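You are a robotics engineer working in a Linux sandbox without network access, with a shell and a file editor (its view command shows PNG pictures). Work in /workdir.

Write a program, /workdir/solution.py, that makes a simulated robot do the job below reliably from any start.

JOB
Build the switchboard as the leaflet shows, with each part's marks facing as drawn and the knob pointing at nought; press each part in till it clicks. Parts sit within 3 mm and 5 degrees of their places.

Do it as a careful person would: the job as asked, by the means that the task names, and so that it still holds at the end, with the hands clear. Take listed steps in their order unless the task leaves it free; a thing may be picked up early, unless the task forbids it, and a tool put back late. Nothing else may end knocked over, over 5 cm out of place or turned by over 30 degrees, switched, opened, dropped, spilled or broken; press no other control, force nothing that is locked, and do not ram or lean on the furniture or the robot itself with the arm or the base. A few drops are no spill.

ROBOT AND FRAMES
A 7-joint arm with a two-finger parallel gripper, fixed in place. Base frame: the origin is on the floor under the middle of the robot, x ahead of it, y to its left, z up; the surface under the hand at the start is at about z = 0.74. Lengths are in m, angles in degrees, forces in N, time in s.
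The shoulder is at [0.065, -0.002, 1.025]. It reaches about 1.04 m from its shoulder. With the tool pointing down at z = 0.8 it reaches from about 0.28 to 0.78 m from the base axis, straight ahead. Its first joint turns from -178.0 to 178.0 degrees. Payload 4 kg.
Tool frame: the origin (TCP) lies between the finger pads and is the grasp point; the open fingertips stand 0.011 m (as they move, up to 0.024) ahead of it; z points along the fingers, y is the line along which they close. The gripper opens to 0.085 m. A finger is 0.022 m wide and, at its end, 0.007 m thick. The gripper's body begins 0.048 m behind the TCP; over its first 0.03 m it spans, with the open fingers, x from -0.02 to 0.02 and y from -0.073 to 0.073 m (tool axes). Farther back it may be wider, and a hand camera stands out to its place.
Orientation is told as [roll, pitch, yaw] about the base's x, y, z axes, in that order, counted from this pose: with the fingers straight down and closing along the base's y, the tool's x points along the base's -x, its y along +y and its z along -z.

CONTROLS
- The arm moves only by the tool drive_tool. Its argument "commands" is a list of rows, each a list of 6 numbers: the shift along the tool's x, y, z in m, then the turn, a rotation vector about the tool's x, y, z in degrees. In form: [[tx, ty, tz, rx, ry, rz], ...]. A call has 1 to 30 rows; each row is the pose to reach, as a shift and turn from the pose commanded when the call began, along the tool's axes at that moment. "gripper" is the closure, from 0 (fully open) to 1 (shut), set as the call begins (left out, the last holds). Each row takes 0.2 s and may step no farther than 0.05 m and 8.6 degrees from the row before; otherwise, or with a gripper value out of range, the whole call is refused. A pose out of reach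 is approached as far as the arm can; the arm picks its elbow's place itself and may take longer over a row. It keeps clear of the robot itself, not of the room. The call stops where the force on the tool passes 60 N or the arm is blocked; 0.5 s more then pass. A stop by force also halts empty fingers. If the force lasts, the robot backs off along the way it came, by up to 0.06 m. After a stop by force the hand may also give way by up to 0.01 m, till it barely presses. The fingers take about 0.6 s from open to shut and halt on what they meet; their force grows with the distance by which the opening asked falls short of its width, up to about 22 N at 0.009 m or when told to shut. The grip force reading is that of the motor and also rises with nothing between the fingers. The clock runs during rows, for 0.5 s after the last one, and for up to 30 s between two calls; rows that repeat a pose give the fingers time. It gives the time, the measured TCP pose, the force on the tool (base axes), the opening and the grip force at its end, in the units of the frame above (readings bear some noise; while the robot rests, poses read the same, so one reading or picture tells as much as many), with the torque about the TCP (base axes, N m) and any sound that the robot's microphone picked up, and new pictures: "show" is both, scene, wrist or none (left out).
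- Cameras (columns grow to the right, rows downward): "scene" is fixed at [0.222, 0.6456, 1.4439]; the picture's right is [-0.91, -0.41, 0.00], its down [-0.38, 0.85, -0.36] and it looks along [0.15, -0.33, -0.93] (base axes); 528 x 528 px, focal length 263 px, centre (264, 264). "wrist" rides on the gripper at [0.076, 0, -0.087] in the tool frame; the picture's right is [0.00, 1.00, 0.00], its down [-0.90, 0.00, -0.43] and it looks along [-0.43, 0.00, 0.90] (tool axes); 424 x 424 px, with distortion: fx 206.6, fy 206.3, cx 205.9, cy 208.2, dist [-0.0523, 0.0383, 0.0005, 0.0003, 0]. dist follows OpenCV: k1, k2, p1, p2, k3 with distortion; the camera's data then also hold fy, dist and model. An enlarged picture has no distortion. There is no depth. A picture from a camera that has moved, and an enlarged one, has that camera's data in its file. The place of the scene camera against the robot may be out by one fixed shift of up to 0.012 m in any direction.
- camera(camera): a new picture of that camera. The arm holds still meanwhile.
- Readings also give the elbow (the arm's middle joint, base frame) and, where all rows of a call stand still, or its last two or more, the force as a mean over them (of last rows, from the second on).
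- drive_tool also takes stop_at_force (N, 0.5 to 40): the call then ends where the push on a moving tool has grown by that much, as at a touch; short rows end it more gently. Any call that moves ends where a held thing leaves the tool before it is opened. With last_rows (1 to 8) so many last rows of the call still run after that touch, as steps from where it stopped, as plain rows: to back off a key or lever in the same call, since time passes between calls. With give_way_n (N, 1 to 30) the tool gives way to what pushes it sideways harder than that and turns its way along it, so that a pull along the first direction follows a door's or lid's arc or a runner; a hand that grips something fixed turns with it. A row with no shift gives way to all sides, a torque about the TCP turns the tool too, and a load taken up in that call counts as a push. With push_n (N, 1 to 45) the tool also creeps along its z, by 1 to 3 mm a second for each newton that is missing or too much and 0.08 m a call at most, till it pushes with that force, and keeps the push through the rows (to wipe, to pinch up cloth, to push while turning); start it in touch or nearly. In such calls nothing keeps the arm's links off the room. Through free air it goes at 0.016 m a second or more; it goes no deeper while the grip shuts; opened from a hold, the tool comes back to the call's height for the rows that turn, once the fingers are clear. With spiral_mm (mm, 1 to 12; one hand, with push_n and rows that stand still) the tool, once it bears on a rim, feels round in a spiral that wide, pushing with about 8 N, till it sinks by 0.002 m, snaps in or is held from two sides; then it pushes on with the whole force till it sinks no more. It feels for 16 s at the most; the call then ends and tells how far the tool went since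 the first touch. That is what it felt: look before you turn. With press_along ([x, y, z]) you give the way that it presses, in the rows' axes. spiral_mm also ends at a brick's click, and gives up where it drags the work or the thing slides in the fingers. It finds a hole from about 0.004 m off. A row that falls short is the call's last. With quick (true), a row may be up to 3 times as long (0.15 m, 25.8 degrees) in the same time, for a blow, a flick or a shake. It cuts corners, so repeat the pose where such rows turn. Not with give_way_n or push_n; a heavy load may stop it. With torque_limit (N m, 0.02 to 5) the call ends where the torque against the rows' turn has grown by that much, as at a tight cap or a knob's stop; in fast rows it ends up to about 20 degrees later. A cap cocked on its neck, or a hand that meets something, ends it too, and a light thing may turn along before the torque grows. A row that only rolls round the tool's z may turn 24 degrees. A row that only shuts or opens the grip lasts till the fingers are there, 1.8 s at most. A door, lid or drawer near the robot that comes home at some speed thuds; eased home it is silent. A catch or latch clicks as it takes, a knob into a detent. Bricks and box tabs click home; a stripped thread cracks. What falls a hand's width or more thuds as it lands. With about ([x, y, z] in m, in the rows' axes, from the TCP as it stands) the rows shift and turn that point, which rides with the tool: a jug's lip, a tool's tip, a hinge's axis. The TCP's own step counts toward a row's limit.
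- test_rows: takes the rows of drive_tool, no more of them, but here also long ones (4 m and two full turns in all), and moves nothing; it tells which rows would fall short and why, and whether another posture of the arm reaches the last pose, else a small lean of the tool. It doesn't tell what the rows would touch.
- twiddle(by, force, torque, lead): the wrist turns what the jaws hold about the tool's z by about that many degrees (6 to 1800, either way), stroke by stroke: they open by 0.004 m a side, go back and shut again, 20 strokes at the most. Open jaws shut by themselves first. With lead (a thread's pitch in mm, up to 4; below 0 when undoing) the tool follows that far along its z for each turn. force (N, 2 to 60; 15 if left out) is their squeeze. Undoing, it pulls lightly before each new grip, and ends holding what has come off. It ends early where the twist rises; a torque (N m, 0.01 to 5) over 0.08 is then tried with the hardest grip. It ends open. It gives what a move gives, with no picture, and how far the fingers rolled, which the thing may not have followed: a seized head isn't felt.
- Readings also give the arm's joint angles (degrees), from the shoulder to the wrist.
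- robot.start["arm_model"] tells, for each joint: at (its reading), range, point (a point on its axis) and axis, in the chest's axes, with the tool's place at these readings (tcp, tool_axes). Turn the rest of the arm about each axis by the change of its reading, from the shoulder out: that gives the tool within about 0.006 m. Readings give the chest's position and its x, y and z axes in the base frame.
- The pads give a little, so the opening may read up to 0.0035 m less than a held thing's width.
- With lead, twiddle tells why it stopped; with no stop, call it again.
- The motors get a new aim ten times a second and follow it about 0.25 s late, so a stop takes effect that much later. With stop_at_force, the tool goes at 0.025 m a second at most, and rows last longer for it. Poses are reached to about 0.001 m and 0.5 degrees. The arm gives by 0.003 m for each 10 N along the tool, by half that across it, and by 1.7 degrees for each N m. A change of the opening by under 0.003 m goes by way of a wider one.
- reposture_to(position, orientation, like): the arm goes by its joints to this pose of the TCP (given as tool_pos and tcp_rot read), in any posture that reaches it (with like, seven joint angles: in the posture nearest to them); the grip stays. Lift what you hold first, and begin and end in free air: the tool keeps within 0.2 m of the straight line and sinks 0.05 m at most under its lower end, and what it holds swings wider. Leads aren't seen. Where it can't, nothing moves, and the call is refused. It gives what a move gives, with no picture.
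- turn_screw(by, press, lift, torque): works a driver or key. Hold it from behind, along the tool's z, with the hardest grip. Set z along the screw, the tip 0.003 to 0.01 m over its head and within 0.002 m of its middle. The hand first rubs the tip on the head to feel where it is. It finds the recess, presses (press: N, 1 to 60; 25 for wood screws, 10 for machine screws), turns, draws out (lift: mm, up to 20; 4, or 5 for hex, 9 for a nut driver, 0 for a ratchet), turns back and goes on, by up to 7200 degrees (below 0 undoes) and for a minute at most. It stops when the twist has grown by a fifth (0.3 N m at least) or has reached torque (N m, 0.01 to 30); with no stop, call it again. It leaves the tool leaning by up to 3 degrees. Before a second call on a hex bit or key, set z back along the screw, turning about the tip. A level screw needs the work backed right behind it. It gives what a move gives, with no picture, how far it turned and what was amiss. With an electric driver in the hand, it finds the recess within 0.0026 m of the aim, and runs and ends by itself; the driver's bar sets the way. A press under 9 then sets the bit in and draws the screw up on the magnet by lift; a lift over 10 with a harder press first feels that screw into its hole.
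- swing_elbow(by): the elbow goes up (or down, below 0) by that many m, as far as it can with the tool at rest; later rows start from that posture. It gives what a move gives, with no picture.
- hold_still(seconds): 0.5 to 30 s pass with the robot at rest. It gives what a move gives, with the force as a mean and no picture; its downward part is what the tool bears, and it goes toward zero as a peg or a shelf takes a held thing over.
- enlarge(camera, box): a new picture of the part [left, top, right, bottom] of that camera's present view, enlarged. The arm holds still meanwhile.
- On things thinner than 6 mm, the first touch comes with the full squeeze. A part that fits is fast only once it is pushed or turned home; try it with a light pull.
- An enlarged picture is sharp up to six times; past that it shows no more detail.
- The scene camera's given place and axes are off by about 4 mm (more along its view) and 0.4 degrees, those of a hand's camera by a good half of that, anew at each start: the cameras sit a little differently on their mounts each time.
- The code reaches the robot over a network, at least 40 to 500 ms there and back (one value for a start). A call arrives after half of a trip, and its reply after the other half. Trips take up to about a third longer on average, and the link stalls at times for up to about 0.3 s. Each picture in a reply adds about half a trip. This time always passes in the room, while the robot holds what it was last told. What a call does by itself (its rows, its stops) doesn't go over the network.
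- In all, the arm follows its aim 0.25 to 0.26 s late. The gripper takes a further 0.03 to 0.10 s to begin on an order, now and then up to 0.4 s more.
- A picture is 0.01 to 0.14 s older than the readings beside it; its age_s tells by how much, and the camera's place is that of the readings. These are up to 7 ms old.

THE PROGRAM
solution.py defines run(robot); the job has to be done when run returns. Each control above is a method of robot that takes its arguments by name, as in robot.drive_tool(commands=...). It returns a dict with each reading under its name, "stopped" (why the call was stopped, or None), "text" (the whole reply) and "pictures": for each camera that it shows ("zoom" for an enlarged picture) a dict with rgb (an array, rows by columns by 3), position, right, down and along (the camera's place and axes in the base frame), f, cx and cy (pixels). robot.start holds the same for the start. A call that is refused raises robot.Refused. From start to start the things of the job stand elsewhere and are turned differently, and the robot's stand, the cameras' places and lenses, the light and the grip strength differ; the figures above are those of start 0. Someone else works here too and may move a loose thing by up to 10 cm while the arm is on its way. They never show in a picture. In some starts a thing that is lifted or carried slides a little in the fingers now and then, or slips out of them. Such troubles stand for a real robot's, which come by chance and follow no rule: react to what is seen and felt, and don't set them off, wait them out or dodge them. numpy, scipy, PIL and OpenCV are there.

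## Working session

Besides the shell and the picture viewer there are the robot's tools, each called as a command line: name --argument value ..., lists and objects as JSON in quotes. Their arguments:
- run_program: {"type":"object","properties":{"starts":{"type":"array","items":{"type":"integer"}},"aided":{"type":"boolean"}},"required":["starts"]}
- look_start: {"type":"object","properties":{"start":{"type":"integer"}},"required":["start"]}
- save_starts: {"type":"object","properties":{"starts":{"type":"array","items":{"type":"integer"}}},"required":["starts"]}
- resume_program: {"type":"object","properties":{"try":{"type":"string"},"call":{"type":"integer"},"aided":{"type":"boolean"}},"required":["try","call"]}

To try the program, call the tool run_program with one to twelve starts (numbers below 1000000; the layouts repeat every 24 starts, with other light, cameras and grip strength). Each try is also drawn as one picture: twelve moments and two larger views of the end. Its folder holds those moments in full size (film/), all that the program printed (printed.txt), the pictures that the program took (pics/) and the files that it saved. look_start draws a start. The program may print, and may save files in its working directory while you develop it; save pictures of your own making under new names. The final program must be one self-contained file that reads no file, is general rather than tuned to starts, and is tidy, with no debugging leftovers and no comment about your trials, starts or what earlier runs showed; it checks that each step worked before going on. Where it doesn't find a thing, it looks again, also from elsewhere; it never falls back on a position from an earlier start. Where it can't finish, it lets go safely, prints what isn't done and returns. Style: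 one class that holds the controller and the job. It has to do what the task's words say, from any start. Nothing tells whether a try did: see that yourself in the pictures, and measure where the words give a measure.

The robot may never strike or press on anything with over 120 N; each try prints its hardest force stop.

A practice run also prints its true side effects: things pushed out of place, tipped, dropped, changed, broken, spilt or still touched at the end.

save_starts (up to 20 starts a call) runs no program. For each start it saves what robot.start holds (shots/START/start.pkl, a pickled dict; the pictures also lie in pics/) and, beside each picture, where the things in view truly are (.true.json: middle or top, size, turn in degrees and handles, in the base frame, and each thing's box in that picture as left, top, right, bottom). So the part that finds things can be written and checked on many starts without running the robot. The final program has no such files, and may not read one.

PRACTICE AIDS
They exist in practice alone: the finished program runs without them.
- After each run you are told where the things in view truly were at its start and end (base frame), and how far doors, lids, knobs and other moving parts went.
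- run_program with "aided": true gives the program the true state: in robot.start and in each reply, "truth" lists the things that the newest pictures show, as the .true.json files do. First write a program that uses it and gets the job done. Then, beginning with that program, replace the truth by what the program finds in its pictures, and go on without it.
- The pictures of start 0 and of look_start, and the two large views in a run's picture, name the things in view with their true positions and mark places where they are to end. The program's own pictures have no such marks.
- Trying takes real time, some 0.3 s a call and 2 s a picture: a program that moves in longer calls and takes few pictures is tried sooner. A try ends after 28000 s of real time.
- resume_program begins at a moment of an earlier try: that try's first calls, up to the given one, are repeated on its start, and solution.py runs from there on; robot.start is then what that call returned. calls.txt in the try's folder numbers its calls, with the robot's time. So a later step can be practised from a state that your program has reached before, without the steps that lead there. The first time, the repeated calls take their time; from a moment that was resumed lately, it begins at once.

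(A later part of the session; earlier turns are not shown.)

```bash
cd /workdir && cat src/2_arm.py src/3_cam.py src/4_fit.py
```

```text
    # ------------------------------------------------------------------ arm

    def read(self, reply):
        self.reply = reply
        self.tool = shift(*reply["tool_pos"])
        self.tool[:3, :3] = Rotation.from_euler("xyz", reply["tcp_rot"], degrees=True).as_matrix()
        self.tool = self.tool @ TOOL_DOWN
        self.width = reply["grip_width"]
        self.force = np.array(reply["contact_force"])
        self.sounds += [sound for sound in ("snap", "pop", "thud") if sound in str(reply.get("heard"))]
        return reply

    def load_arm_model(self, start):
        model = start["arm_model"]
        chest = shift(*start["chest position"])
        chest[:3, :3] = np.transpose(start["chest axes"])
        axes = np.array(model["axis"]) @ chest[:3, :3].T
        tool = shift(*model["tcp"])
        tool[:3, :3] = Rotation.from_matrix(np.transpose(model["tool_axes"])).as_matrix()
        self.arm = SimpleNamespace(
            at=np.radians(model["at"]), points=apply(chest, model["point"]), tool=chest @ tool,
            axes=axes / np.linalg.norm(axes, axis=1, keepdims=True))
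        self.hub = self.arm.points[0, :2]

    def forward(self, joints):
        """The tool's pose and the Jacobian at these joint angles (radians)."""
        pose, points, axes = np.eye(4), [], []
        for point, axis, angle in zip(self.arm.points, self.arm.axes, joints - self.arm.at):
            points.append(apply(pose, point))
            axes.append(pose[:3, :3] @ axis)
            link = turn(*np.degrees(axis * angle))
            link[:3, 3] = point - link[:3, :3] @ point
            pose = pose @ link
        pose = pose @ self.arm.tool
        return pose, np.vstack([np.cross(axes, pose[:3, 3] - points).T, np.transpose(axes)])

    def posture(self, pose):
        """Elbow-up joint angles (degrees) that reach the pose with room to spare, or None."""
        bearing, _, _, twist, _, _ = self.polar(pose)
        joints = np.radians([bearing, 50, 0, 70, 0, 60, twist])
        weight = np.array([1, 1, 1, 0.3, 0.3, 0.3])
        for _ in range(25):
            now, jacobian = self.forward(joints)
            error = weight * np.r_[pose[:3, 3] - now[:3, 3],
                                   cv2.Rodrigues(pose[:3, :3] @ now[:3, :3].T)[0].ravel()]
            if np.linalg.norm(error) < 0.5 * MM:
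                joints = np.degrees(joints)
                fits = ELBOW[0] < joints[3] < ELBOW[1] and np.all(abs(joints) < JOINT_ROOM)
                return joints if fits else None
            jacobian = weight[:, None] * jacobian
            jacobian[:, 2] *= 0.2
            step = jacobian.T @ np.linalg.solve(jacobian @ jacobian.T + 1e-4 * np.eye(6), error)
            step[2] *= 0.2
            joints = joints + step * min(1.0, 0.4 / abs(step).max())
            joints[3] = max(joints[3], 0.1)
        return None

    def polar(self, pose):
        """A tool pose as bearing, radius, height, twist and lean (sideways, inward).

        At a twist of 0 the hand camera is on the far side and the last joint in mid range.
        """
        x, y = pose[:2, 3] - self.hub
        bearing = np.degrees(np.arctan2(y, x))
        local = turn(z=-bearing) @ pose
        axis = np.cross([0, 0, -1], local[:3, 2])
        lean = np.degrees(axis / np.sinc(np.arccos(np.clip(-local[2, 2], -1, 1)) / np.pi))
        twist = yaw_of(turn(*-lean) @ local)
        return np.array([bearing, np.hypot(x, y), pose[2, 3], twist, lean[0], lean[1]])

    def from_polar(self, bearing, radius, height, twist, sideways, inward):
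        return (shift(*self.hub) @ turn(z=bearing) @ shift(radius, 0, height)
                @ turn(sideways, inward) @ turn(z=twist + 180) @ TOOL_DOWN)

    def drive(self, poses, **options):
        """Runs through tool poses; ends early, with the reply, where a call is stopped."""
        for first in range(0, len(poses), 30):
            chunk = poses[first:first + 30]
            rows = [as_row(inverse(self.aim) @ pose).tolist() for pose in chunk]
            reply = self.read(self.robot.drive_tool(commands=rows, **options))
            self.aim = chunk[-1]
            miss = as_row(inverse(self.aim) @ self.tool)
            if reply["stopped"] or np.linalg.norm(miss[:3]) > 8 * MM or np.linalg.norm(miss[3:]) > 2:
                if not options: log("  MISS", reply["stopped"], " ".join("%.3f" % v for v in miss), " | ".join(l for l in reply["text"].split("\n") if ":" not in l[:16])[:300], reply["joint angles"])
                self.aim = self.tool
                break
        return reply

    @staticmethod
    def leg(start, goal, step=0.04):
        """Poses along the straight line between two tool poses."""
        row = as_row(inverse(start) @ goal)
        count = int(max(np.linalg.norm(row[:3]) / step, np.linalg.norm(row[3:]) / 7.5)) + 1
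        return [start @ from_row(row * (i + 1) / count) for i in range(count)]

    def move(self, goal, step=0.04, **options):
        return self.drive(self.leg(self.aim, goal, step), **options)

    def swing(self, start, goal, hold):
        """Tool poses that carry a part round the robot, tipping it no more than its goal asks, or None."""
        first, last = (self.polar(shift(*pose[:3, 3]) @ TOOL_DOWN)[:3] for pose in (start, goal))
        change = goal @ inverse(start)
        spin = (self.polar(goal @ hold) - self.polar(start @ hold))[[0, 3]].sum()
        spin += wrap(np.degrees(2 * np.arctan2(*Rotation.from_matrix(change[:3, :3]).as_quat()[2:])) - spin)
        tip = as_row(turn(z=-spin) @ change)[3:]

        def at(share, inward):
            bearing, radius, height = first + (last - first) * share
            pose = turn(z=spin * share) @ turn(*tip * share) @ start
            pose[:3, 3] = apply(shift(*self.hub) @ turn(z=bearing), [radius - inward, 0, height])
            return pose @ hold

        return self.pace(at)

    def arc(self, goal):
        """Tool poses that lead the empty hand round the robot to a pose, or None."""
        first = self.polar(self.aim)
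        change = self.polar(goal) - first
        return self.pace(lambda share, inward: self.from_polar(*first + change * share - inward * np.eye(6)[1]))

    def pace(self, at):
        """Spaces poses along a path, easing in and out; the path bows inward till it is in reach."""
        for bow in (0, 0.04, 0.08, 0.13, 0.18):
            def bowed(share):
                return at(share, bow * np.sin(np.pi * share))

            if all(self.posture(bowed(share)) is not None for share in np.arange(1, 9) / 8):
                for count in range(2, 200, 2):
                    shares = np.arange(count + 1) / count
                    poses = [bowed(share - 0.7 * np.sin(2 * np.pi * share) / (2 * np.pi)) for share in shares]
                    steps = np.array([as_row(inverse(a) @ b) for a, b in zip(poses, poses[1:])])
                    if np.linalg.norm(steps.reshape(-1, 2, 3) / [[0.045], [8.2]], axis=2).max() < 1:
                        return poses[1:]
        return None

    def reposture(self, pose, like=None):
        """Goes by the joints to a pose; this also pins down what the arm is aiming at."""
        like = self.posture(pose) if like is None else like
        if like is None:
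            raise Stuck("a pose is out of reach")
        angles = Rotation.from_matrix((pose @ TOOL_DOWN)[:3, :3]).as_euler("xyz", degrees=True)
        try:
            self.read(self.robot.reposture_to(position=pose[:3, 3].tolist(), orientation=angles.tolist(),
                                              like=[float(angle) for angle in like]))
            self.aim = self.tool if self.reply["stopped"] else pose
            if self.reply["stopped"]: log("  STOP", self.reply["stopped"])
        except self.robot.Refused as refusal:
            log("  REFUSED", refusal)
            self.move(pose, 0.02)

    def settle(self, pose):
        """Goes exactly to a pose close by, keeping the posture."""
        self.reposture(pose, self.reply["joint angles"])

    def lifted(self, tool):
        """A tool pose moved straight up or down till the fingertips are at the height for travel."""
        return shift(z=self.table + TRAVEL - apply(tool, [0, 0, TIP[1][0]])[2]) @ tool

    def rise(self):
        if self.lifted(self.aim)[2, 3] > self.aim[2, 3] + 0.01:
            self.move(self.lifted(self.aim), 0.025)

    def travel(self, pose):
        self.rise()
        path = self.arc(pose)
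        if path is not None:
            self.drive(path)
        self.reposture(pose)

    def open_to(self, width):
        self.shut = width == 0
        self.drive([self.aim], gripper=float(np.interp(width, *CLOSURE)))
    # ------------------------------------------------------------------ camera

    @staticmethod
    def camera_pose(picture):
        pose = shift(*picture["position"])
        axes = np.transpose([picture["right"], picture["down"], picture["along"]])
        pose[:3, :3] = Rotation.from_matrix(axes).as_matrix()
        return pose

    def look(self, point, radius):
        """An enlarged picture of the hand camera that shows this much round a point."""
        lens = self.robot.start["pictures"]["wrist"]
        size = lens["rgb"].shape[0]
        x, y, depth = apply(inverse(self.tool @ self.mount), point)
        half = int(np.clip(lens["f"] * radius / depth, size / 12 + 1, size / 2))
        left, top = (int(np.clip(centre + lens["f"] * offset / depth - half, 0, size - 2 * half))
                     for centre, offset in ((lens["cx"], x), (lens["cy"], y)))
        box = [left, top, left + 2 * half, top + 2 * half]
        return self.as_view(self.robot.enlarge(camera="wrist", box=box)["pictures"]["zoom"])

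    def as_view(self, picture):
        """A picture with its camera, white-balanced and labelled by colour; 0 marks the gripper."""
        told = self.camera_pose(picture)
        view = SimpleNamespace(told=told, pose=told @ self.mount_error, f=picture["f"],
                               centre=np.array([picture["cx"], picture["cy"]]) - 0.5)
        rgb = np.asarray(picture["rgb"], np.float32)
        hidden = np.zeros(rgb.shape[:2], np.uint8)
        for piece in gripper(self.width):
            piece.half += 0.7 * MM
            outline = self.project(view, apply(self.tool, corners([piece])))
            cv2.fillConvexPoly(hidden, cv2.convexHull(outline.round().astype(np.int32)), 1)
        if self.table_colour is None:
            self.table_colour = np.median(rgb[hidden == 0], axis=0)
        view.rgb = (rgb * (100 * TABLE_TINT / self.table_colour)).astype(np.float32)
        distance = (view.pose[2, 3] - self.table - 0.03) / max(-view.pose[2, 2], 0.3)
        view.labels = self.label(view.rgb, hidden == 0, int(0.007 * view.f / distance) * 2 + 1)
        return view

    @staticmethod
    def label(rgb, seen, spot):
        """Labels the pixels by colour; prints up to so many pixels wide count as spots."""
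        smooth = cv2.GaussianBlur(rgb, (0, 0), 0.6)
        hue, saturation, value = cv2.split(cv2.cvtColor(smooth, cv2.COLOR_RGB2HSV))
        wood = (hue > 12) & (hue < 44) & (saturation > 0.14) & (saturation < 0.42)
        shade = (hue > 12) & (hue < 60) & (saturation > 0.25) & (saturation < 0.68) & (value < 40)
        bare = wood & seen & (hue < 37) & (value < 170)
        shrunk = cv2.resize(np.dstack([value * bare, bare]).astype(np.float32), (53, 53),
                            interpolation=cv2.INTER_AREA)
        total, share = cv2.split(cv2.resize(cv2.GaussianBlur(shrunk, (0, 0), 6), value.shape[::-1]))
        light = value / ((total + 11) / (share + 0.1))
        beige = (hue >= 44) & (hue < 80) & (saturation > 0.13) & (saturation < 0.42) & (value > 40)
        vivid = (saturation > 0.3) & (value > 14)
        labels = np.select(
            [~seen, (wood & (light < 1.4)) | shade, beige, vivid & ((hue < 12) | (hue > 330)),
             vivid & (hue < 31), vivid & (hue < 70), vivid & (hue < 170), vivid & (hue < 260),
             light > 1.2],
            [0, TABLE, BEIGE, RED, ORANGE, YELLOW, GREEN, BLUE, WHITE], DARK)
        grey = smooth.mean(axis=2)
        face = cv2.morphologyEx(grey, cv2.MORPH_CLOSE, np.ones((spot, spot), np.uint8))
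        printed = seen & (labels != BLUE) & (grey < 0.72 * face) & (face / value.clip(1) * light > 1.1)
        tinged = seen & (hue > 190) & (hue < 300) & (saturation > 0.08)
        dull = (labels == WHITE) & (light < 1.6)
        return (np.where(printed, labels & ~WHITE | SPOT, labels) | TINGE * tinged | GREY * dull).astype(np.uint16)

    @staticmethod
    def project(view, points, camera=None):
        local = apply(inverse(view.pose if camera is None else camera), points)
        return view.centre + view.f * local[..., :2] / np.maximum(local[..., 2:], 1e-3)

    def viewpoint(self, point, distance, sideways=0.0, outward=0.0):
        """A tool pose from which the camera looks down on a point, clear of the fingers."""
        x, y = point[:2] - self.hub
        sight = np.array([-np.sin(SIGHT), 0, np.cos(SIGHT)])
        for lean in np.arange(outward, 60, 4):
            pose = self.from_polar(np.degrees(np.arctan2(y, x)), 0, 0, 0, sideways, -lean)
            pose[:3, 3] = point - pose[:3, :3] @ (distance * sight + self.mount[:3, 3])
            if self.posture(pose) is not None:
                return pose
        return None

    # ------------------------------------------------------------------ recognising parts

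    def likeness(self, view, name, centres, yaws, base=np.eye(4)):
        """How well the colours fit a part at each centre and yaw (in the base given), 0 to 1."""
        camera = inverse(view.pose) @ base
        middles = apply(camera, centres).astype(np.float32)[:, None, None]
        turns = np.array([camera[:3, :3] @ turn(z=yaw)[:3, :3] for yaw in yaws], np.float32)
        labels = np.pad(view.labels, 1)
        product = np.ones((len(centres), len(yaws)), np.float32)
        for colours, points, need in KINDS[name].patches:
            local = middles + np.einsum("yij,pj->ypi", turns, points)
            column, row = (np.clip(local[..., axis] / local[..., 2] * view.f + view.centre[axis] + 1.5,
                                   0, len(labels) - 1).astype(np.int32) for axis in (0, 1))
            shown = labels[row, column]
            seen = np.count_nonzero(shown, axis=2)
            share = np.count_nonzero(shown & colours, axis=2) / np.maximum(seen, 0.6 * len(points))
            product *= 0.8 * np.minimum(share / need, 1) + 0.2 * share
        return product

    def match(self, view, name, centres, pitch, base=np.eye(4), least=0.5):
        """Where such parts show near these centres, which are a pitch apart: (score, pose) each."""
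        part = KINDS[name]
        yaw_step = np.degrees(1.3 * pitch / (np.hypot(*part.size[:2]) / 2))
        yaws = np.arange(0, part.symmetry, yaw_step)
        found = []
        if len(centres) == 0:
            return found
        scores = np.vstack([self.likeness(view, name, centres[i:i + 400], yaws, base)
                            for i in range(0, len(centres), 400)])
        while scores.max() > 0.3 * least and len(found) < 12:
            at, turned = np.unravel_index(scores.argmax(), scores.shape)
            scores[np.linalg.norm(centres - centres[at], axis=1) < 0.7 * min(part.size[:2])] = 0
            near = self.lattice(centres[at], 1.4 * pitch, pitch / 3)
            near_yaws = yaws[turned] + yaw_step * np.linspace(-1.5, 1.5, 10)
            fine = self.likeness(view, name, near, near_yaws, base)
            places, turns = np.nonzero(fine > 0.97 * fine.max())
            pose = base @ shift(*near[places].mean(axis=0)) @ turn(z=near_yaws[turns].mean())
            found.append((float(fine.max()), pose))
        return sorted((hit for hit in found if hit[0] > least), key=lambda hit: -hit[0])

    @staticmethod
    def lattice(centre, radius, pitch):
        steps = pitch * np.arange(-int(radius / pitch), int(radius / pitch) + 1)
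        x, y = np.meshgrid(steps, steps)
        return centre + np.c_[x.ravel(), y.ravel(), np.zeros(x.size)]

    def labels_at(self, view, points, padded=None):
        column, row = np.moveaxis(np.clip(self.project(view, points) + 1.5, 0, len(view.labels) + 1), -1, 0)
        return (np.pad(view.labels, 1) if padded is None else padded)[row.astype(int), column.astype(int)]

    def detect(self, view, name, centre, radius, least=0.5):
        """All parts of a kind that stand within a radius of a point, at its height."""
        size = KINDS[name].size
        large = size[0] > 0.1
        pitch = (5 if large else 2) * MM
        centres = self.lattice(centre, radius, pitch)
        top = centres + [0, 0, min(size[2], 35 * MM) - 2 * MM]
        if large:
            keep = (self.labels_at(view, top) & (WHITE | BEIGE if name == "box" else WHITE | DARK)) > 0
        else:
            keep = self.labels_at(view, top) > TABLE
            centres, top = centres[keep], top[keep]
            ring = self.labels_at(view, top[:, None] + disc(np.hypot(*size[:2]) / 2 / MM + 6, -8))
            keep = np.count_nonzero(ring & TABLE, axis=1) >= 6
        return self.match(view, name, centres[keep], pitch, least=least)

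    # ------------------------------------------------------------------ measuring by edges

    def trace(self, view, outline, pose, reach):
        """Seeks an outline's edge within reach (mm) of where the pose puts it.

        Gives the points that are in sight, the pixel found for each, the edge's normal there
        (scaled to turn pixels into mm) and whether an edge was found.
        """
        sight = apply(inverse(pose), view.pose[:3, 3]) - outline.points
        facing = np.sum(sight * outline.outward, axis=1) / sight[:, 2]
        wall = facing * min(outline.depth, 1.0)
        plain = (wall < 0.3 * MM) | ((wall > 1.5 * MM) & np.isfinite(outline.depth))
        points = (outline.points - np.outer(wall > 0.3 * MM, [0, 0, min(outline.depth, 1.0)]))[plain]
        pixels = self.project(view, apply(pose, points))
        along, outward = (self.project(view, apply(pose, points + MM * way[plain])) - pixels
                          for way in (outline.along, outline.outward))
        along /= np.linalg.norm(along, axis=1, keepdims=True)
        normal = along[:, ::-1] * [1, -1]
        normal *= np.sign(np.sum(normal * outward, axis=1, keepdims=True))
        scale = view.f * MM / apply(inverse(view.pose) @ pose, points)[:, 2]
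        span = reach * scale.mean() + 2 if len(points) else 2
        steps = np.arange(-int(2 * span), int(2 * span) + 1) / 2
        lines = pixels[:, None] + normal[:, None] * steps[:, None]
        column, row = np.moveaxis(np.clip(lines + 1.5, 0, len(view.labels) + 1).astype(int), -1, 0)
        shown = np.pad(view.labels, 1)[row, column] > 0
        image = cv2.GaussianBlur(view.rgb @ outline.channel.astype(np.float32), (0, 0), 0.8)
        profile = sum(map_coordinates(image, (lines + side * along[:, None]).T[::-1], order=1, mode="nearest").T
                      for side in (-1.5, 0, 1.5)) / 3
        fall = np.pad(profile[:, :-4] - profile[:, 4:], ((0, 0), (2, 2))) * shown
        peak = np.clip((fall * (1 - 0.5 * (steps / span) ** 2)).argmax(axis=1), 2, len(steps) - 3)
        before, at, after = (fall[np.arange(len(peak)), peak + side] for side in (-2, 0, 2))
        offset = steps[peak] + np.clip(0.5 * (before - after) / np.minimum(before - 2 * at + after, -1e-6), -1, 1)
        found = (at > 3) & (before > 0) & (after > 0) & (at >= np.maximum(before, after))
        keep = shown[:, len(steps) // 2 - 3:len(steps) // 2 + 4].all(axis=1)
        return (points[keep], (pixels + normal * offset[:, None])[keep],
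                (normal / scale[:, None])[keep], found[keep])

    def fit(self, views, name, pose, slack, reaches=(2.5, 1.2, 0.6), mount_slack=(0,) * 6):
        """Fits a part's edges to pictures; gives its pose and the share of the edges that agree.

        The slack tells how far the pose may be out, as a row in the part's own axes; with a mount
        slack the error of the camera's mount is fitted too.
        """
        slack = np.r_[slack, mount_slack]
        free = np.nonzero(slack)[0]
        middle = shift(z=0.8 * KINDS[name].size[2])
        mount_error = self.mount_error

        def unpack(guess):
            row = np.zeros(12)
            row[free] = guess * slack[free]
            return pose @ middle @ from_row(row[:6]) @ inverse(middle), mount_error @ from_row(row[6:])

        def misses(guess):
            placed, error = unpack(guess)
            return np.concatenate([
                np.sum((self.project(view, apply(placed, points), view.told @ error) - pixels) * normal, 1)[found]
                for view, (points, pixels, normal, found) in traces])

        guess = np.zeros(len(free))
        for reach in reaches:
            placed, error = unpack(guess)
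            for view in views:
                view.pose = view.told @ error
            traces = [(view, [np.concatenate(part) for part in zip(*(
                self.trace(view, outline, placed, reach) for outline in KINDS[name].edges))]) for view in views]
            guess = least_squares(lambda guess: np.r_[misses(guess), 0.15 * guess], guess, loss="soft_l1"
                                  if reach > 2 else "cauchy", f_scale=0.25 * reach, max_nfev=25).x
        placed, self.mount_error = unpack(guess)
        sought = sum(len(points) for _, (points, *_) in traces)
        pixel = np.median(np.concatenate([np.linalg.norm(normal, axis=1) for _, (_, _, normal, _) in traces]))
        return placed, np.count_nonzero(abs(misses(guess)) < 0.35 + 0.4 * pixel) / max(sought, 20)
```

```bash
cd /workdir && cat src/5_find.py src/5b_fallen.py
```

```text
    # ------------------------------------------------------------------ finding things

    def view_from_above(self, point, distance, radius):
        pose = self.viewpoint(point, distance)
        if pose is None:
            return None
        self.travel(pose)
        return self.look(point, radius)

    def views_round(self, point, distance, radius, leans):
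        """Pictures of a point with the camera leaning sideways and outward by these angles."""
        views = []
        for pose in (self.viewpoint(point, distance, *lean) for lean in leans):
            if pose is not None:
                self.travel(pose)
                views.append(self.look(point, radius))
        return views

    def find_box(self):
        for bearing in (15, -35, 65, -85, 115):
            point = apply(shift(*self.hub, self.table) @ turn(z=bearing), [0.56, 0, 0])
            view = self.view_from_above(point, 0.5, 0.45)
            for _, pose in self.detect(view, "box", point, 0.5, 0.25)[:2]:
                if self.measure_box(pose):
                    return
        raise Stuck("the box was not found")

    def measure_box(self, pose):
        """Fits the box's place and the error of the camera's mount to views from several sides."""
        middle = apply(pose, [0, 0, 0.03])
        views = [self.view_from_above(middle, 0.3, 0.16)]
        hits = self.detect(views[0], "box", pose[:3, 3], 0.06, 0.25) if views[0] else []
        if not hits:
            return False
        pose, share = self.fit(views, "box", hits[0][1], (0.01, 0.01, 0.01, 0, 0, 3), (10, 6, 4, 2))
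        middle = apply(pose, [0, 0, 0.03])
        if share < 0.4:
            return False
        above = self.polar(shift(*middle) @ TOOL_DOWN)[:2]
        views += self.views_round(middle, 0.28, 0.16, ((28, 4), (-28, 4), (0, 30)))
        for tool in (self.from_polar(*above, self.table + 0.14, twist, 0, 0) for twist in (-90, 90)):
            if self.posture(tool) is not None:
                self.travel(tool)
                views.append(self.look(middle, 0.16))
        pose, share = self.fit(views, "box", shift(z=self.table - pose[2, 3]) @ pose, (0.01, 0.01, 0.002, 0, 0, 3),
                               (8, 4, 2.5, 1, 0.6), (3 * MM, 3 * MM, 3 * MM, 0.4, 0.4, 0))
        seats = [self.labels_at(views[0], apply(pose, spread(rect(26, 9, 7, x), 40)[0])) for x in (-50, 50)]
        green, blue = ([np.count_nonzero(seat & colour) for seat in seats] for colour in (GREEN, BLUE))
        if share < 0.6 or min(max(green), max(blue)) < 8:
            self.mount_error = np.eye(4)
            return False
        self.board = pose if green[0] + blue[1] > green[1] + blue[0] else pose @ turn(z=180)
        self.table = pose[2, 3]
        return True

    def survey(self):
        for x, y in SURVEY:
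            point = apply(self.board, [x, y, 0])
            view = self.view_from_above(point, 0.4, 0.22)
            if view is not None:
                self.notice(view, point, 0.22)

    def in_sight(self, view, name, pose):
        size = KINDS[name].size / MM
        outline = spread(rect(size[0] / 2 + 2, size[1] / 2 + 2, min(size[2], 35)), 24)[0]
        return np.mean(self.labels_at(view, apply(pose, outline)) > 0) > (0.6 if size[0] > 100 else 0.95)

    @staticmethod
    def gap_to(name, pose, points):
        """How far points lie outside a part's footprint."""
        local = apply(inverse(pose), points)[..., :2]
        if name == "knob":
            return np.linalg.norm(local, axis=-1) - KINDS[name].size[0] / 2
        beyond = abs(local) - KINDS[name].size[:2] / 2
        return np.linalg.norm(beyond.clip(0), axis=-1) + beyond.max(axis=-1).clip(None, 0)

    def overlap(self, one, other):
        return min(self.gap_to(a.name, a.pose, b.pose[:3, 3]) for a, b in ((one, other), (other, one))) < 3 * MM

    @staticmethod
    def is_near(pose, other, distance, angle):
        return np.linalg.norm(pose[:3, 3] - other[:3, 3]) < distance and abs(yaw_of(inverse(pose) @ other)) < angle

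    def forget(self, part):
        self.loose = [other for other in self.loose if other is not part]

    def sightings(self, view, names, centre, radius):
        """The parts of these kinds that a picture shows round a point, the surest first."""
        seen = []
        for name in names:
            for score, pose in self.detect(view, name, centre, radius):
                if self.in_sight(view, name, pose):
                    pose, share = self.fit([view], name, pose, (3 * MM, 3 * MM, 0, 0, 0, 5), (4, 2.5, 1.2, 0.6))
                    share = min(share / KINDS[name].crisp, 1.0)
                    seen.append(SimpleNamespace(name=name, pose=pose, score=float(score * share)))
        kept = []
        for part in sorted(seen, key=lambda part: -part.score):
            if part.score > 0.5 and not any(self.overlap(part, other) for other in kept):
                kept.append(part)
        return kept

    def notice(self, view, centre, radius):
        """Brings the list of loose parts up to date with what a picture shows round a point."""
        for old in self.loose:
            if np.mean(self.labels_at(view, apply(old.pose, KINDS[old.name].patches[0][1])) == TABLE) > 0.5:
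                self.forget(old)
        for part in self.sightings(view, self.unfitted(), centre, radius):
            if self.gap_to("box", self.board, part.pose[:3, 3]) > 0:
                self.enter(part)

    def unfitted(self):
        return sorted({name for name, _, _ in STEPS[len(self.fitted):]})

    def enter(self, part):
        """Puts a sighting on the list of loose parts, unless a surer one is known in its place."""
        rivals = [old for old in self.loose if self.overlap(old, part)]
        if all(part.score > old.score * (0.75 if old.name == part.name else 0.95) for old in rivals):
            for old in rivals:
                if old.name == part.name:
                    old.pose = min(self.alike(part.name, part.pose), key=lambda pose: abs(yaw_of(inverse(pose) @ old.pose)))
                    old.score, part = part.score, old
                self.forget(old)
            self.loose.append(part)

    def look_round(self, name, point):
        """Looks from above at the table round a point; a plate is also sought on top of the box."""
        point = np.r_[point[:2], self.table]
        radius = 0.11 + KINDS[name].size[0] / 2
        self.rise()
        self.open_to(0.085)
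        view = self.view_from_above(point, 1.2 * radius + 0.15, radius + 0.03)
        if view is None:
            return
        log("  round", keep=(view, name, shift(*point)))
        self.notice(view, point, radius)
        if name in ON_BOX:
            for part in self.sightings(view, [name], self.board[:3, 3] + [0, 0, ON_BOX[name]], 0.05):
                self.enter(part)

    # ------------------------------------------------------------------ finding fallen parts

    def known_things(self):
        return [SimpleNamespace(name="box", pose=self.board), *self.fitted, *self.loose]

    def lacking(self, name):
        """Whether fewer loose parts of a kind are known than the steps still call for."""
        return sum(part.name == name for part in self.loose) < sum(step[0] == name for step in STEPS[len(self.fitted):])

    def compare(self, view):
        """Sets a picture against the known things.

        Gives for each pixel their depth, its label, that label again where they leave it unexplained,
        and the direction (doubled, as a complex number) of an edge that is none of theirs.
        """
        row, column = np.indices(view.labels.shape)
        rays = np.dstack([(column - view.centre[0]) / view.f, (row - view.centre[1]) / view.f, np.ones(row.shape)])
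        rays = rays @ view.pose[:3, :3].T
        depth = (self.table - view.pose[2, 3]) / rays[..., 2].clip(None, -0.01)
        expected, owner = np.full(row.shape, TABLE), np.zeros(row.shape, np.uint8)
        for number, thing in enumerate(self.known_things()):
            eye, ways = apply(inverse(thing.pose), view.pose[:3, 3]), rays @ thing.pose[:3, :3] + 1e-9
            for piece in KINDS[thing.name].blocks:
                cuts = [(piece.middle + side * piece.half - eye) / ways for side in (-1, 1)]
                entry = np.minimum(*cuts)
                near = entry.max(axis=2)
                hit = (near < np.maximum(*cuts).min(axis=2)) & (near < depth)
                on_top = entry[hit, 2] == near[hit]
                depth[hit], owner[hit] = near[hit], 2 * number + 1 + on_top
                expected[hit] = np.where(on_top, piece.colours | TABLE * piece.rounded, ANY | SPOT)
        stray = cv2.morphologyEx(((view.labels & expected == 0) & (view.labels > 0)).astype(np.uint8),
                                 cv2.MORPH_OPEN, np.ones((4, 4), np.uint8))
        image = cv2.GaussianBlur(np.log(view.rgb + 15), (0, 0), 1.0)
        slope = ((np.gradient(image, axis=1) + 1j * np.gradient(image, axis=0)) ** 2).mean(axis=2)
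        slope *= (cv2.morphologyEx(owner, cv2.MORPH_GRADIENT, np.ones((5, 5), np.uint8)) == 0) / (abs(slope) + 0.025 ** 2)
        return [np.pad(layer, 1) for layer in (depth * (view.labels > 0), view.labels, view.labels * stray, slope)]

    def evidence(self, views, layers, body, turns, places):
        """How much of what is unexplained a body accounts for at each of these poses; about 1 for all."""
        face, rim = ~body.on_edge, body.on_edge
        upward = (turns[:, 2] @ body.normals[face].T) > 0.5
        shaded = DARK | np.where(body.colours[face] & WHITE, TABLE | BEIGE, 0)
        total = np.zeros(len(places))
        for view, (depth, labels, stray, slope) in zip(views, layers):
            camera = inverse(view.pose)
            axes, origins = camera[:3, :3] @ turns, apply(camera, places)
            x, y, z = np.moveaxis(axes @ body.points.T + origins[..., None], 1, 0)
            column, row = (np.clip(offset / z * view.f + centre + 1.5, 0, len(labels) - 1).astype(int)
                           for offset, centre in ((x, view.centre[0]), (y, view.centre[1])))
            sight = -np.einsum("nij,ni->nj", axes, origins / np.linalg.norm(origins, axis=1, keepdims=True))
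            facing = (sight[:, None] * body.normals).max(axis=2)
            weight = body.extent * (z < depth[row, column] + 2 * MM)
            shown, unexplained = (layer[row[:, face], column[:, face]] for layer in (labels, stray))
            own = shown & body.colours[face] > 0
            value = np.where(own | ~upward & (shown & shaded > 0), (unexplained > 0) * (0.5 + 0.5 * own) + 0.1 * own, -1)
            total += np.sum(value * (weight * facing)[:, face], axis=1)
            dx, dy, dz = np.moveaxis(axes @ body.along[rim].T, 1, 0)
            way = dx - dz * x[:, rim] / z[:, rim] + 1j * (dy - dz * y[:, rim] / z[:, rim])
            agreement = -np.real(slope[row[:, rim], column[:, rim]] * np.conj(way) ** 2) / np.sum(body.along[rim] ** 2, 1)
            total += 2.5 * MM * np.sum(agreement * (weight * (facing > 0.05))[:, rim], axis=1)
        sunk = self.table - 2 * MM - places[:, 2] - (turns[:, 2] @ body.points.T).min(axis=1)
        return total / (len(views) * body.extent[face].sum() / 4) - sunk.clip(0) / 0.03

    def locate(self, name, views, layers, point):
        """The likeliest pose near a point, however it lies, of a part that is not among the known things.

        Random poses are scored, and the best are improved by ever smaller random steps.
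        """
        part, random = KINDS[name], self.random
        span, middle = np.linalg.norm(part.size), part.size * [0, 0, 0.5]
        reach = 0.04 + span / 2
        cloud = np.r_[point[:2], self.table] + random.uniform([-reach, -reach, 0], [reach, reach, 0.11], (200000, 3))
        votes = np.sum([self.labels_at(view, cloud, stray) & part.colours > 0
                        for view, (_, _, stray, _) in zip(views, layers)], axis=0)
        seeds = cloud[votes >= max(len(views) - 1, 2)]
        if len(seeds) == 0:
            return SimpleNamespace(name=name, pose=None, score=0.0)

        def judge():
            return self.evidence(views, layers, body, turns.as_matrix(), places - turns.apply(middle))

        body, count = skin(part.blocks, span / 9), 8000
        rests = Rotation.from_matrix([rest[:3, :3] for tipped, rest in RESTS if tipped % 90 == 0 and (span < 0.1 or not tipped)])
        turns = (Rotation.from_rotvec(random.normal(0, 0.6 if span < 0.1 else 0.3, (count, 3)) * random.random((count, 1)))
                 * Rotation.from_rotvec(np.outer(random.uniform(0, 2 * np.pi, count), [0, 0, 1]))
                 * rests[random.integers(len(rests), size=count)])
        places = random.choice(seeds, count) - turns.apply(random.choice(body.points, count) - middle)
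        scores = judge()
        for keep, stride, fineness in ((200, 0.1, 9), (80, 0.06, 9), (30, 0.035, 14), (8, 0.018, 18), (3, 0.008, 22)):
            body = skin(part.blocks, span / fineness)
            if keep < 10 and part.blocks[0].rounded:
                spins = Rotation.from_euler("zx", list(product(range(0, 360, 5), (0, 180))), degrees=True)
                turns, places = turns[scores.argmax()] * spins, places[[scores.argmax()] * len(spins)]
                scores = judge()
            best = np.argsort(-scores)[:keep]
            for _ in range(8):
                steps = random.normal(0, stride, (2, 10 * keep, 3)) * random.random((10 * keep, 1))
                steps[:, ::10] = 0
                turns = Rotation.from_rotvec(2.5 * steps[0]) * turns[best.repeat(10)]
                places = places[best.repeat(10)] + span * steps[1]
                scores = judge()
                best = scores.reshape(keep, 10).argmax(axis=1) + 10 * np.arange(keep)
            turns, places, scores = turns[best], places[best], scores[best]
        best = scores.argmax()
        pose = from_row(np.r_[places[best], turns[best].as_rotvec(degrees=True)]) @ shift(*-middle)
        if part.blocks[0].rounded:
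            pose = pose @ turn(z=-np.degrees(np.arctan2(*pose[2, :2])))
        return SimpleNamespace(name=name, pose=pose, score=scores[best])

    def examine(self, name, point):
        """Looks at a point from several sides; gives the lacking part that lies there, or None."""
        point = np.r_[point[:2], self.table + 0.025]
        distance, radius = (0.4, 0.25) if KINDS[name].size[0] > 0.1 else (0.28, 0.14)
        views = self.views_round(point, distance, radius, ((0, 0), (28, 4), (-28, 4), (0, 30)))
        layers = [self.compare(view) for view in views]
        found = [self.locate(other, views, layers, point) for other in self.unfitted()
                 if other == name or self.lacking(other)]
        part = max(found, key=lambda part: (part.score - 0.4) * np.prod(KINDS[part.name].size) ** (2 / 3))
        log("  EXAMINE", part.name, part.score, part.pose is not None and inverse(self.board) @ part.pose, case=(self, views, part, point))
        return part if part.score > 0.4 else None

    def strays(self, view, name, centre, radius):
        """Places on the table or the board where a picture shows a part's colours unexplained."""
        pitch = 4 * MM
        points = self.lattice(centre + [0, 0, 0.03], radius, pitch)
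        x, y, _ = apply(inverse(self.board), points).T
        inside = (abs(x) < BENCH[0]) & (y > BENCH[1]) & (y < np.where(abs(x) < LEAFLET[0], LEAFLET[1], BENCH[2]))
        shown = inside & (self.labels_at(view, points, self.compare(view)[2]) & KINDS[name].colours > 0)
        size = KINDS[name].size[:2]
        window = int(np.hypot(*size) / pitch) | 1
        area = pitch ** 2 * cv2.boxFilter(shown.reshape(round(len(shown) ** 0.5), -1).astype(np.float32), -1, (window, window),
                                          normalize=False, borderType=cv2.BORDER_CONSTANT).ravel()
        places = []
        while area.max() > 0.12 * size.prod() and len(places) < 2:
            near = np.linalg.norm(points - points[area.argmax()], axis=1) < window * pitch
            places.append(points[near & shown].mean(axis=0))
            area[near] = 0
        return places

    def seek(self, name, point):
        """Searches from a point outward for a part that is lacking; gives it if it has to be rescued."""
        spots = [apply(self.board, [*spot + self.random.uniform(-0.03, 0.03, 2), 0]) for spot in ((0, 0), *SURVEY)]
        for spot in (np.r_[point[:2], self.table], *sorted(spots, key=lambda spot: np.linalg.norm(spot - point))):
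            view = self.view_from_above(spot, 0.4, 0.22)
            if view is None:
                continue
            self.notice(view, spot, 0.22)
            if not self.lacking(name):
                return None
            for place in self.strays(view, name, spot, 0.22):
                self.look_round(name, place)
                part = self.examine(name, place) if self.lacking(name) else None
                if part is not None or not self.lacking(name):
                    return part
        return None
```

```bash
cd /workdir && cat src/6_plan.py
```

```text
    # ------------------------------------------------------------------ choosing a grip

    def raised(self, pose, height):
        """A pose lifted or lowered to a height over the table."""
        return shift(z=self.table + height - pose[2, 3]) @ pose

    def aloft(self, name, pose):
        """A part's pose lifted till it clears all that is on the table."""
        return shift(z=self.table + CARRIED - apply(pose, corners(KINDS[name].hull))[:, 2].min()) @ pose

    def gap_about(self, part, points):
        """The least gap between these points and the known things other than a part."""
        points, gaps = points[points[:, 2] < self.table + 0.1], [0.02]
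        for thing in self.known_things():
            if thing is not part:
                local = apply(inverse(thing.pose), points)
                near = local[np.all(abs(local) < KINDS[thing.name].size * [0.5, 0.5, 1] + 0.03, axis=1)]
                gaps.append(gap_to_blocks(KINDS[thing.name].hull, near).min(initial=1.0))
        return min(gaps)

    @staticmethod
    def hand_at(pose, grasp):
        """Points of the hand, both open and shut, round a part at a pose."""
        return apply(pose @ grasp.hold, np.vstack([hand_points(round(gap, 3)) for gap in (grasp.width, grasp.opening)]))

    def clearance(self, part, pose, grasp):
        """The least gap between the hand round a part at a pose and the things about; below 0 in the table."""
        points = self.hand_at(pose, grasp)
        return self.gap_about(part, points) if points[:, 2].min() > self.table + 0.8 * MM else -1.0

    def reaches(self, tool):
        return self.posture(tool) is not None and self.posture(self.lifted(tool)) is not None

    @staticmethod
    def hold_of(way, tilt, flip, aside):
        """The tool's pose in a part's frame for a grip that leans about the closing line."""
        lean = turn(y=tilt)
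        across, back = np.meshgrid(np.linspace(-11, 11, 12), np.linspace(0, 30, 31))
        pad = apply(lean, MM * np.c_[across.ravel(), np.zeros(back.size), back.ravel()])
        height = way.low - pad[:, 2].min()
        middle = pad[abs(pad[:, 2] + height - way.top + 5 * MM) < 5 * MM, 0].mean()
        return (way.place @ shift(aside - middle, 0, height) @ lean @ turn(z=flip) @ TOOL_DOWN
                @ shift(z=-np.interp(way.width, *TIP)))

    def grasps(self, part, final, skew=0, aside=0):
        """The grasps that reach an upright part, best first; final ones also serve to press it in.

        With a skew the fingers come down askew of a slim part and turn it as they shut; they may
        also take it aside of its middle (mm).
        """
        found = []
        stance = part.pose @ turn(z=skew)
        for (rank, way), flip, side in product(enumerate(GRIPS[part.name]), (0, 180), (1, -1)):
            if (final and way.tilt is None) or (skew and way.width > 22 * MM):
                continue
            span = (way.width + 22 * MM * np.sin(np.radians(abs(skew)))) / np.cos(np.radians(skew))
            for tilt in range(0 if side > 0 else 4, (way.tilt if final else 56) + 1, 4):
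                grasp = SimpleNamespace(hold=self.hold_of(way, side * tilt, flip, aside * MM), skew=turn(z=skew),
                                        width=way.width, leeway=3 * MM, low=way.low, short=way.short)
                if not self.reaches(stance @ grasp.hold):
                    continue
                for play in (7 * MM, 5 * MM, 3 * MM):
                    grasp.opening = span + 2 * play
                    gap = self.clearance(part, stance, grasp)
                    if gap > 3 * MM:
                        break
                twist = self.polar(stance @ grasp.hold)[3]
                grasp.cost = tilt / 8 + (abs(twist) / 140) ** 4 + 0.05 * rank + max(0, 8 - (gap + play) / MM)
                if gap > 0.5 * MM:
                    found.append(grasp)
                if gap > 3 * MM and not final:
                    break
        return sorted(found, key=lambda grasp: grasp.cost)

    def pinches(self, part):
        """Grasps on any two opposite faces of a part, however it lies, best first."""
        body, found = skin(KINDS[part.name].hull, 2.5 * MM), []
        for piece, axes, tilt in product(KINDS[part.name].blocks, (turn(), turn(z=90), turn(x=90)), range(0, 360, 15)):
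            frame = shift(*piece.middle) @ axes @ turn(y=tilt)
            lean = lean_of(part.pose @ frame)
            half = abs(frame[:3, :3].T) @ piece.half
            if lean > LEAN or half[1] > 0.025:
                continue
            x, y, z = apply(inverse(frame), body.points).T
            for aside, beyond in product(half[0] * np.array([0, -0.5, 0.5]), MM * np.arange(-6, 15, 2.5)):
                between = (abs(x - aside) < 11 * MM) & (abs(z - beyond + 0.016) < 0.016) & (abs(y) < 0.042)
                ends = y[between].min(initial=0), y[between].max(initial=0)
                area = min(body.extent[between & ~body.on_edge & (abs(y - end) < 0.8 * MM)].sum() for end in ends) / MM ** 2
                width = ends[1] - ends[0]
                hold = frame @ shift(aside, np.mean(ends), beyond - np.interp(width, *TIP))
                cost = (lean / 30) ** 2 + 200 / (area + 1) + np.linalg.norm(hold[:2, 3]) / 0.04 + self.random.uniform(0, 0.5)
                found += [SimpleNamespace(hold=hold @ turn(z=flip), skew=np.eye(4), width=width, leeway=6 * MM,
                                          opening=width + 2 * play * MM, cost=cost + 3 * (play < 5))
                          for flip in (0, 180) for play in (6, 3) if area > 30 and 8 * MM < width < 0.06]
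        return sorted(found, key=lambda grasp: grasp.cost)

    def can_pinch(self, part, grasp):
        return (gap_to_blocks(KINDS[part.name].hull, apply(grasp.hold, hand_points(round(grasp.opening, 3)))).min() > 2 * MM
                and self.clearance(part, part.pose, grasp) > MM and self.reaches(part.pose @ grasp.hold)
                and self.reaches(part.pose @ grasp.hold @ shift(z=-RUN_UP)))

    # ------------------------------------------------------------------ choosing where a part goes

    def can_carry(self, part, goal, grasp):
        return (self.posture(goal @ grasp.hold) is not None and self.swing(
            self.aloft(part.name, part.pose @ grasp.skew), self.aloft(part.name, goal), grasp.hold) is not None)

    @staticmethod
    def alike(name, pose):
        return [pose @ turn(z=yaw) for yaw in range(0, 360, KINDS[name].symmetry)]

    def plan_fitting(self, part, seat):
        """A grasp that takes a part straight to its seat, with that seat, or None."""
        for grasp in self.grasps(part, final=True):
            twist = self.polar(part.pose @ grasp.hold)[3]
            goals = self.alike(part.name, seat)
            for goal in sorted(goals, key=lambda goal: abs(self.polar(goal @ grasp.hold)[3] - twist)):
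                if self.can_carry(part, goal, grasp):
                    return grasp, goal
        return None

    def plan_move(self, part, grasps, rest, spot, is_useful):
        """The first grasp that puts a part on a spot, at rest and turned to be of use, with that goal, or None."""
        goals = [shift(*spot) @ turn(z=yaw_of(self.board) + yaw) @ rest
                 for yaw in range(0, 360, 30) if yaw % 180 or part.name != "frame"]
        for grasp in grasps:
            twist = self.polar(part.pose @ grasp.hold)[3]
            for goal in sorted(goals, key=lambda goal: abs(self.polar(goal @ grasp.hold)[3] - 0.5 * twist)):
                if self.clearance(part, goal, grasp) > 4 * MM and self.can_carry(part, goal, grasp):
                    if is_useful(SimpleNamespace(name=part.name, pose=goal)):
                        return grasp, goal
                    goals = [other for other in goals if other is not goal]
            if not goals:
                break
        return None

    def plan_staging(self, part, spot, seat):
        """A way to bring an upright part to a spot from where it can be fitted, or None."""
        grasps = (grasp for way in AWKWARD for grasp in self.grasps(part, False, *way))
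        return self.plan_move(part, grasps, np.eye(4), spot, lambda staged: self.plan_fitting(staged, seat))

    def plan_rescue(self, part, spot, limit=360):
        """A way to stand a fallen part on a spot, or to lay it there, tipped by less than a limit, on its way to that."""
        pinches, rests = self.pinches(part), []
        for tipped, rest in RESTS:
            outline = apply(rest, corners(KINDS[part.name].hull))
            if tipped < limit and np.ptp(outline[:, 2]) < 0.046:
                rests.append((tipped, np.ptp(outline[:, 2]), shift(*-outline[:, :2].mean(axis=0), -outline[:, 2].min()) @ rest))
        for tipped, _, rest in sorted(rests, key=lambda way: way[:2]):
            level = [grasp for grasp in pinches if lean_of(rest @ grasp.hold) < LEAN and abs((rest @ grasp.hold)[2, 1]) < 0.1]
            level.sort(key=lambda grasp: grasp.cost + (lean_of(rest @ grasp.hold) / 30) ** 2)
            grasps = (grasp for grasp in level
                      if self.hand_at(rest, grasp)[:, 2].min() > MM and self.can_pinch(part, grasp))
            plan = self.plan_move(part, islice(grasps, 30), rest, spot,
                                  lambda laid: tipped < 45 or self.plan_rescue(laid, spot, tipped))
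            if plan:
                return plan
        return None

    def free_spots(self, part, margin):
        """Spots within easy reach with a margin round a part, nearest first; the frame goes across the box."""
        if part.name == "frame":
            return [apply(self.board, [0, 0, ON_BOX["frame"]])]
        room = np.hypot(*KINDS[part.name].size[:2]) / 2 + margin
        places = self.lattice(np.zeros(3), 0.48, 0.015)
        spots = apply(self.board, places[(places[:, 1] < 0.18) & (places[:, 1] > BENCH[1] + room)])
        gaps = np.min([self.gap_to(other.name, other.pose, spots) - 0.03 * (other.name == "box")
                       for other in self.known_things() if other is not part], axis=0)
        remote = abs(np.linalg.norm(spots[:, :2] - self.hub, axis=1) - 0.53) - 0.16 + margin
        cost = np.linalg.norm(spots - part.pose[:3, 3], axis=1) + 20 * ((room - gaps).clip(0) + remote.clip(0))
        chosen = []
        for spot in spots[np.argsort(cost)][:400]:
            if all(np.linalg.norm(spot - other) > 0.05 for other in chosen):
                chosen.append(spot)
        return chosen[:6]

    def is_bare(self, part, goal):
        """Looks whether the table is bare where a part is to be set down."""
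        radius = KINDS[part.name].size.max() / 2 + 0.04
        spot = self.raised(goal, 0)[:3, 3]
        view = self.view_from_above(spot, max(0.25, 2 * radius), radius + 0.04)
        if view is None:
            return False
        points = self.lattice(spot, radius, radius / 12)
        points = points[(self.gap_to(part.name, goal, points) < 0.02) & (self.gap_to(part.name, part.pose, points) > 0.02)]
        labels = self.labels_at(view, points)
        return np.count_nonzero(labels & ANY - TABLE) <= 0.04 * np.count_nonzero(labels)
```

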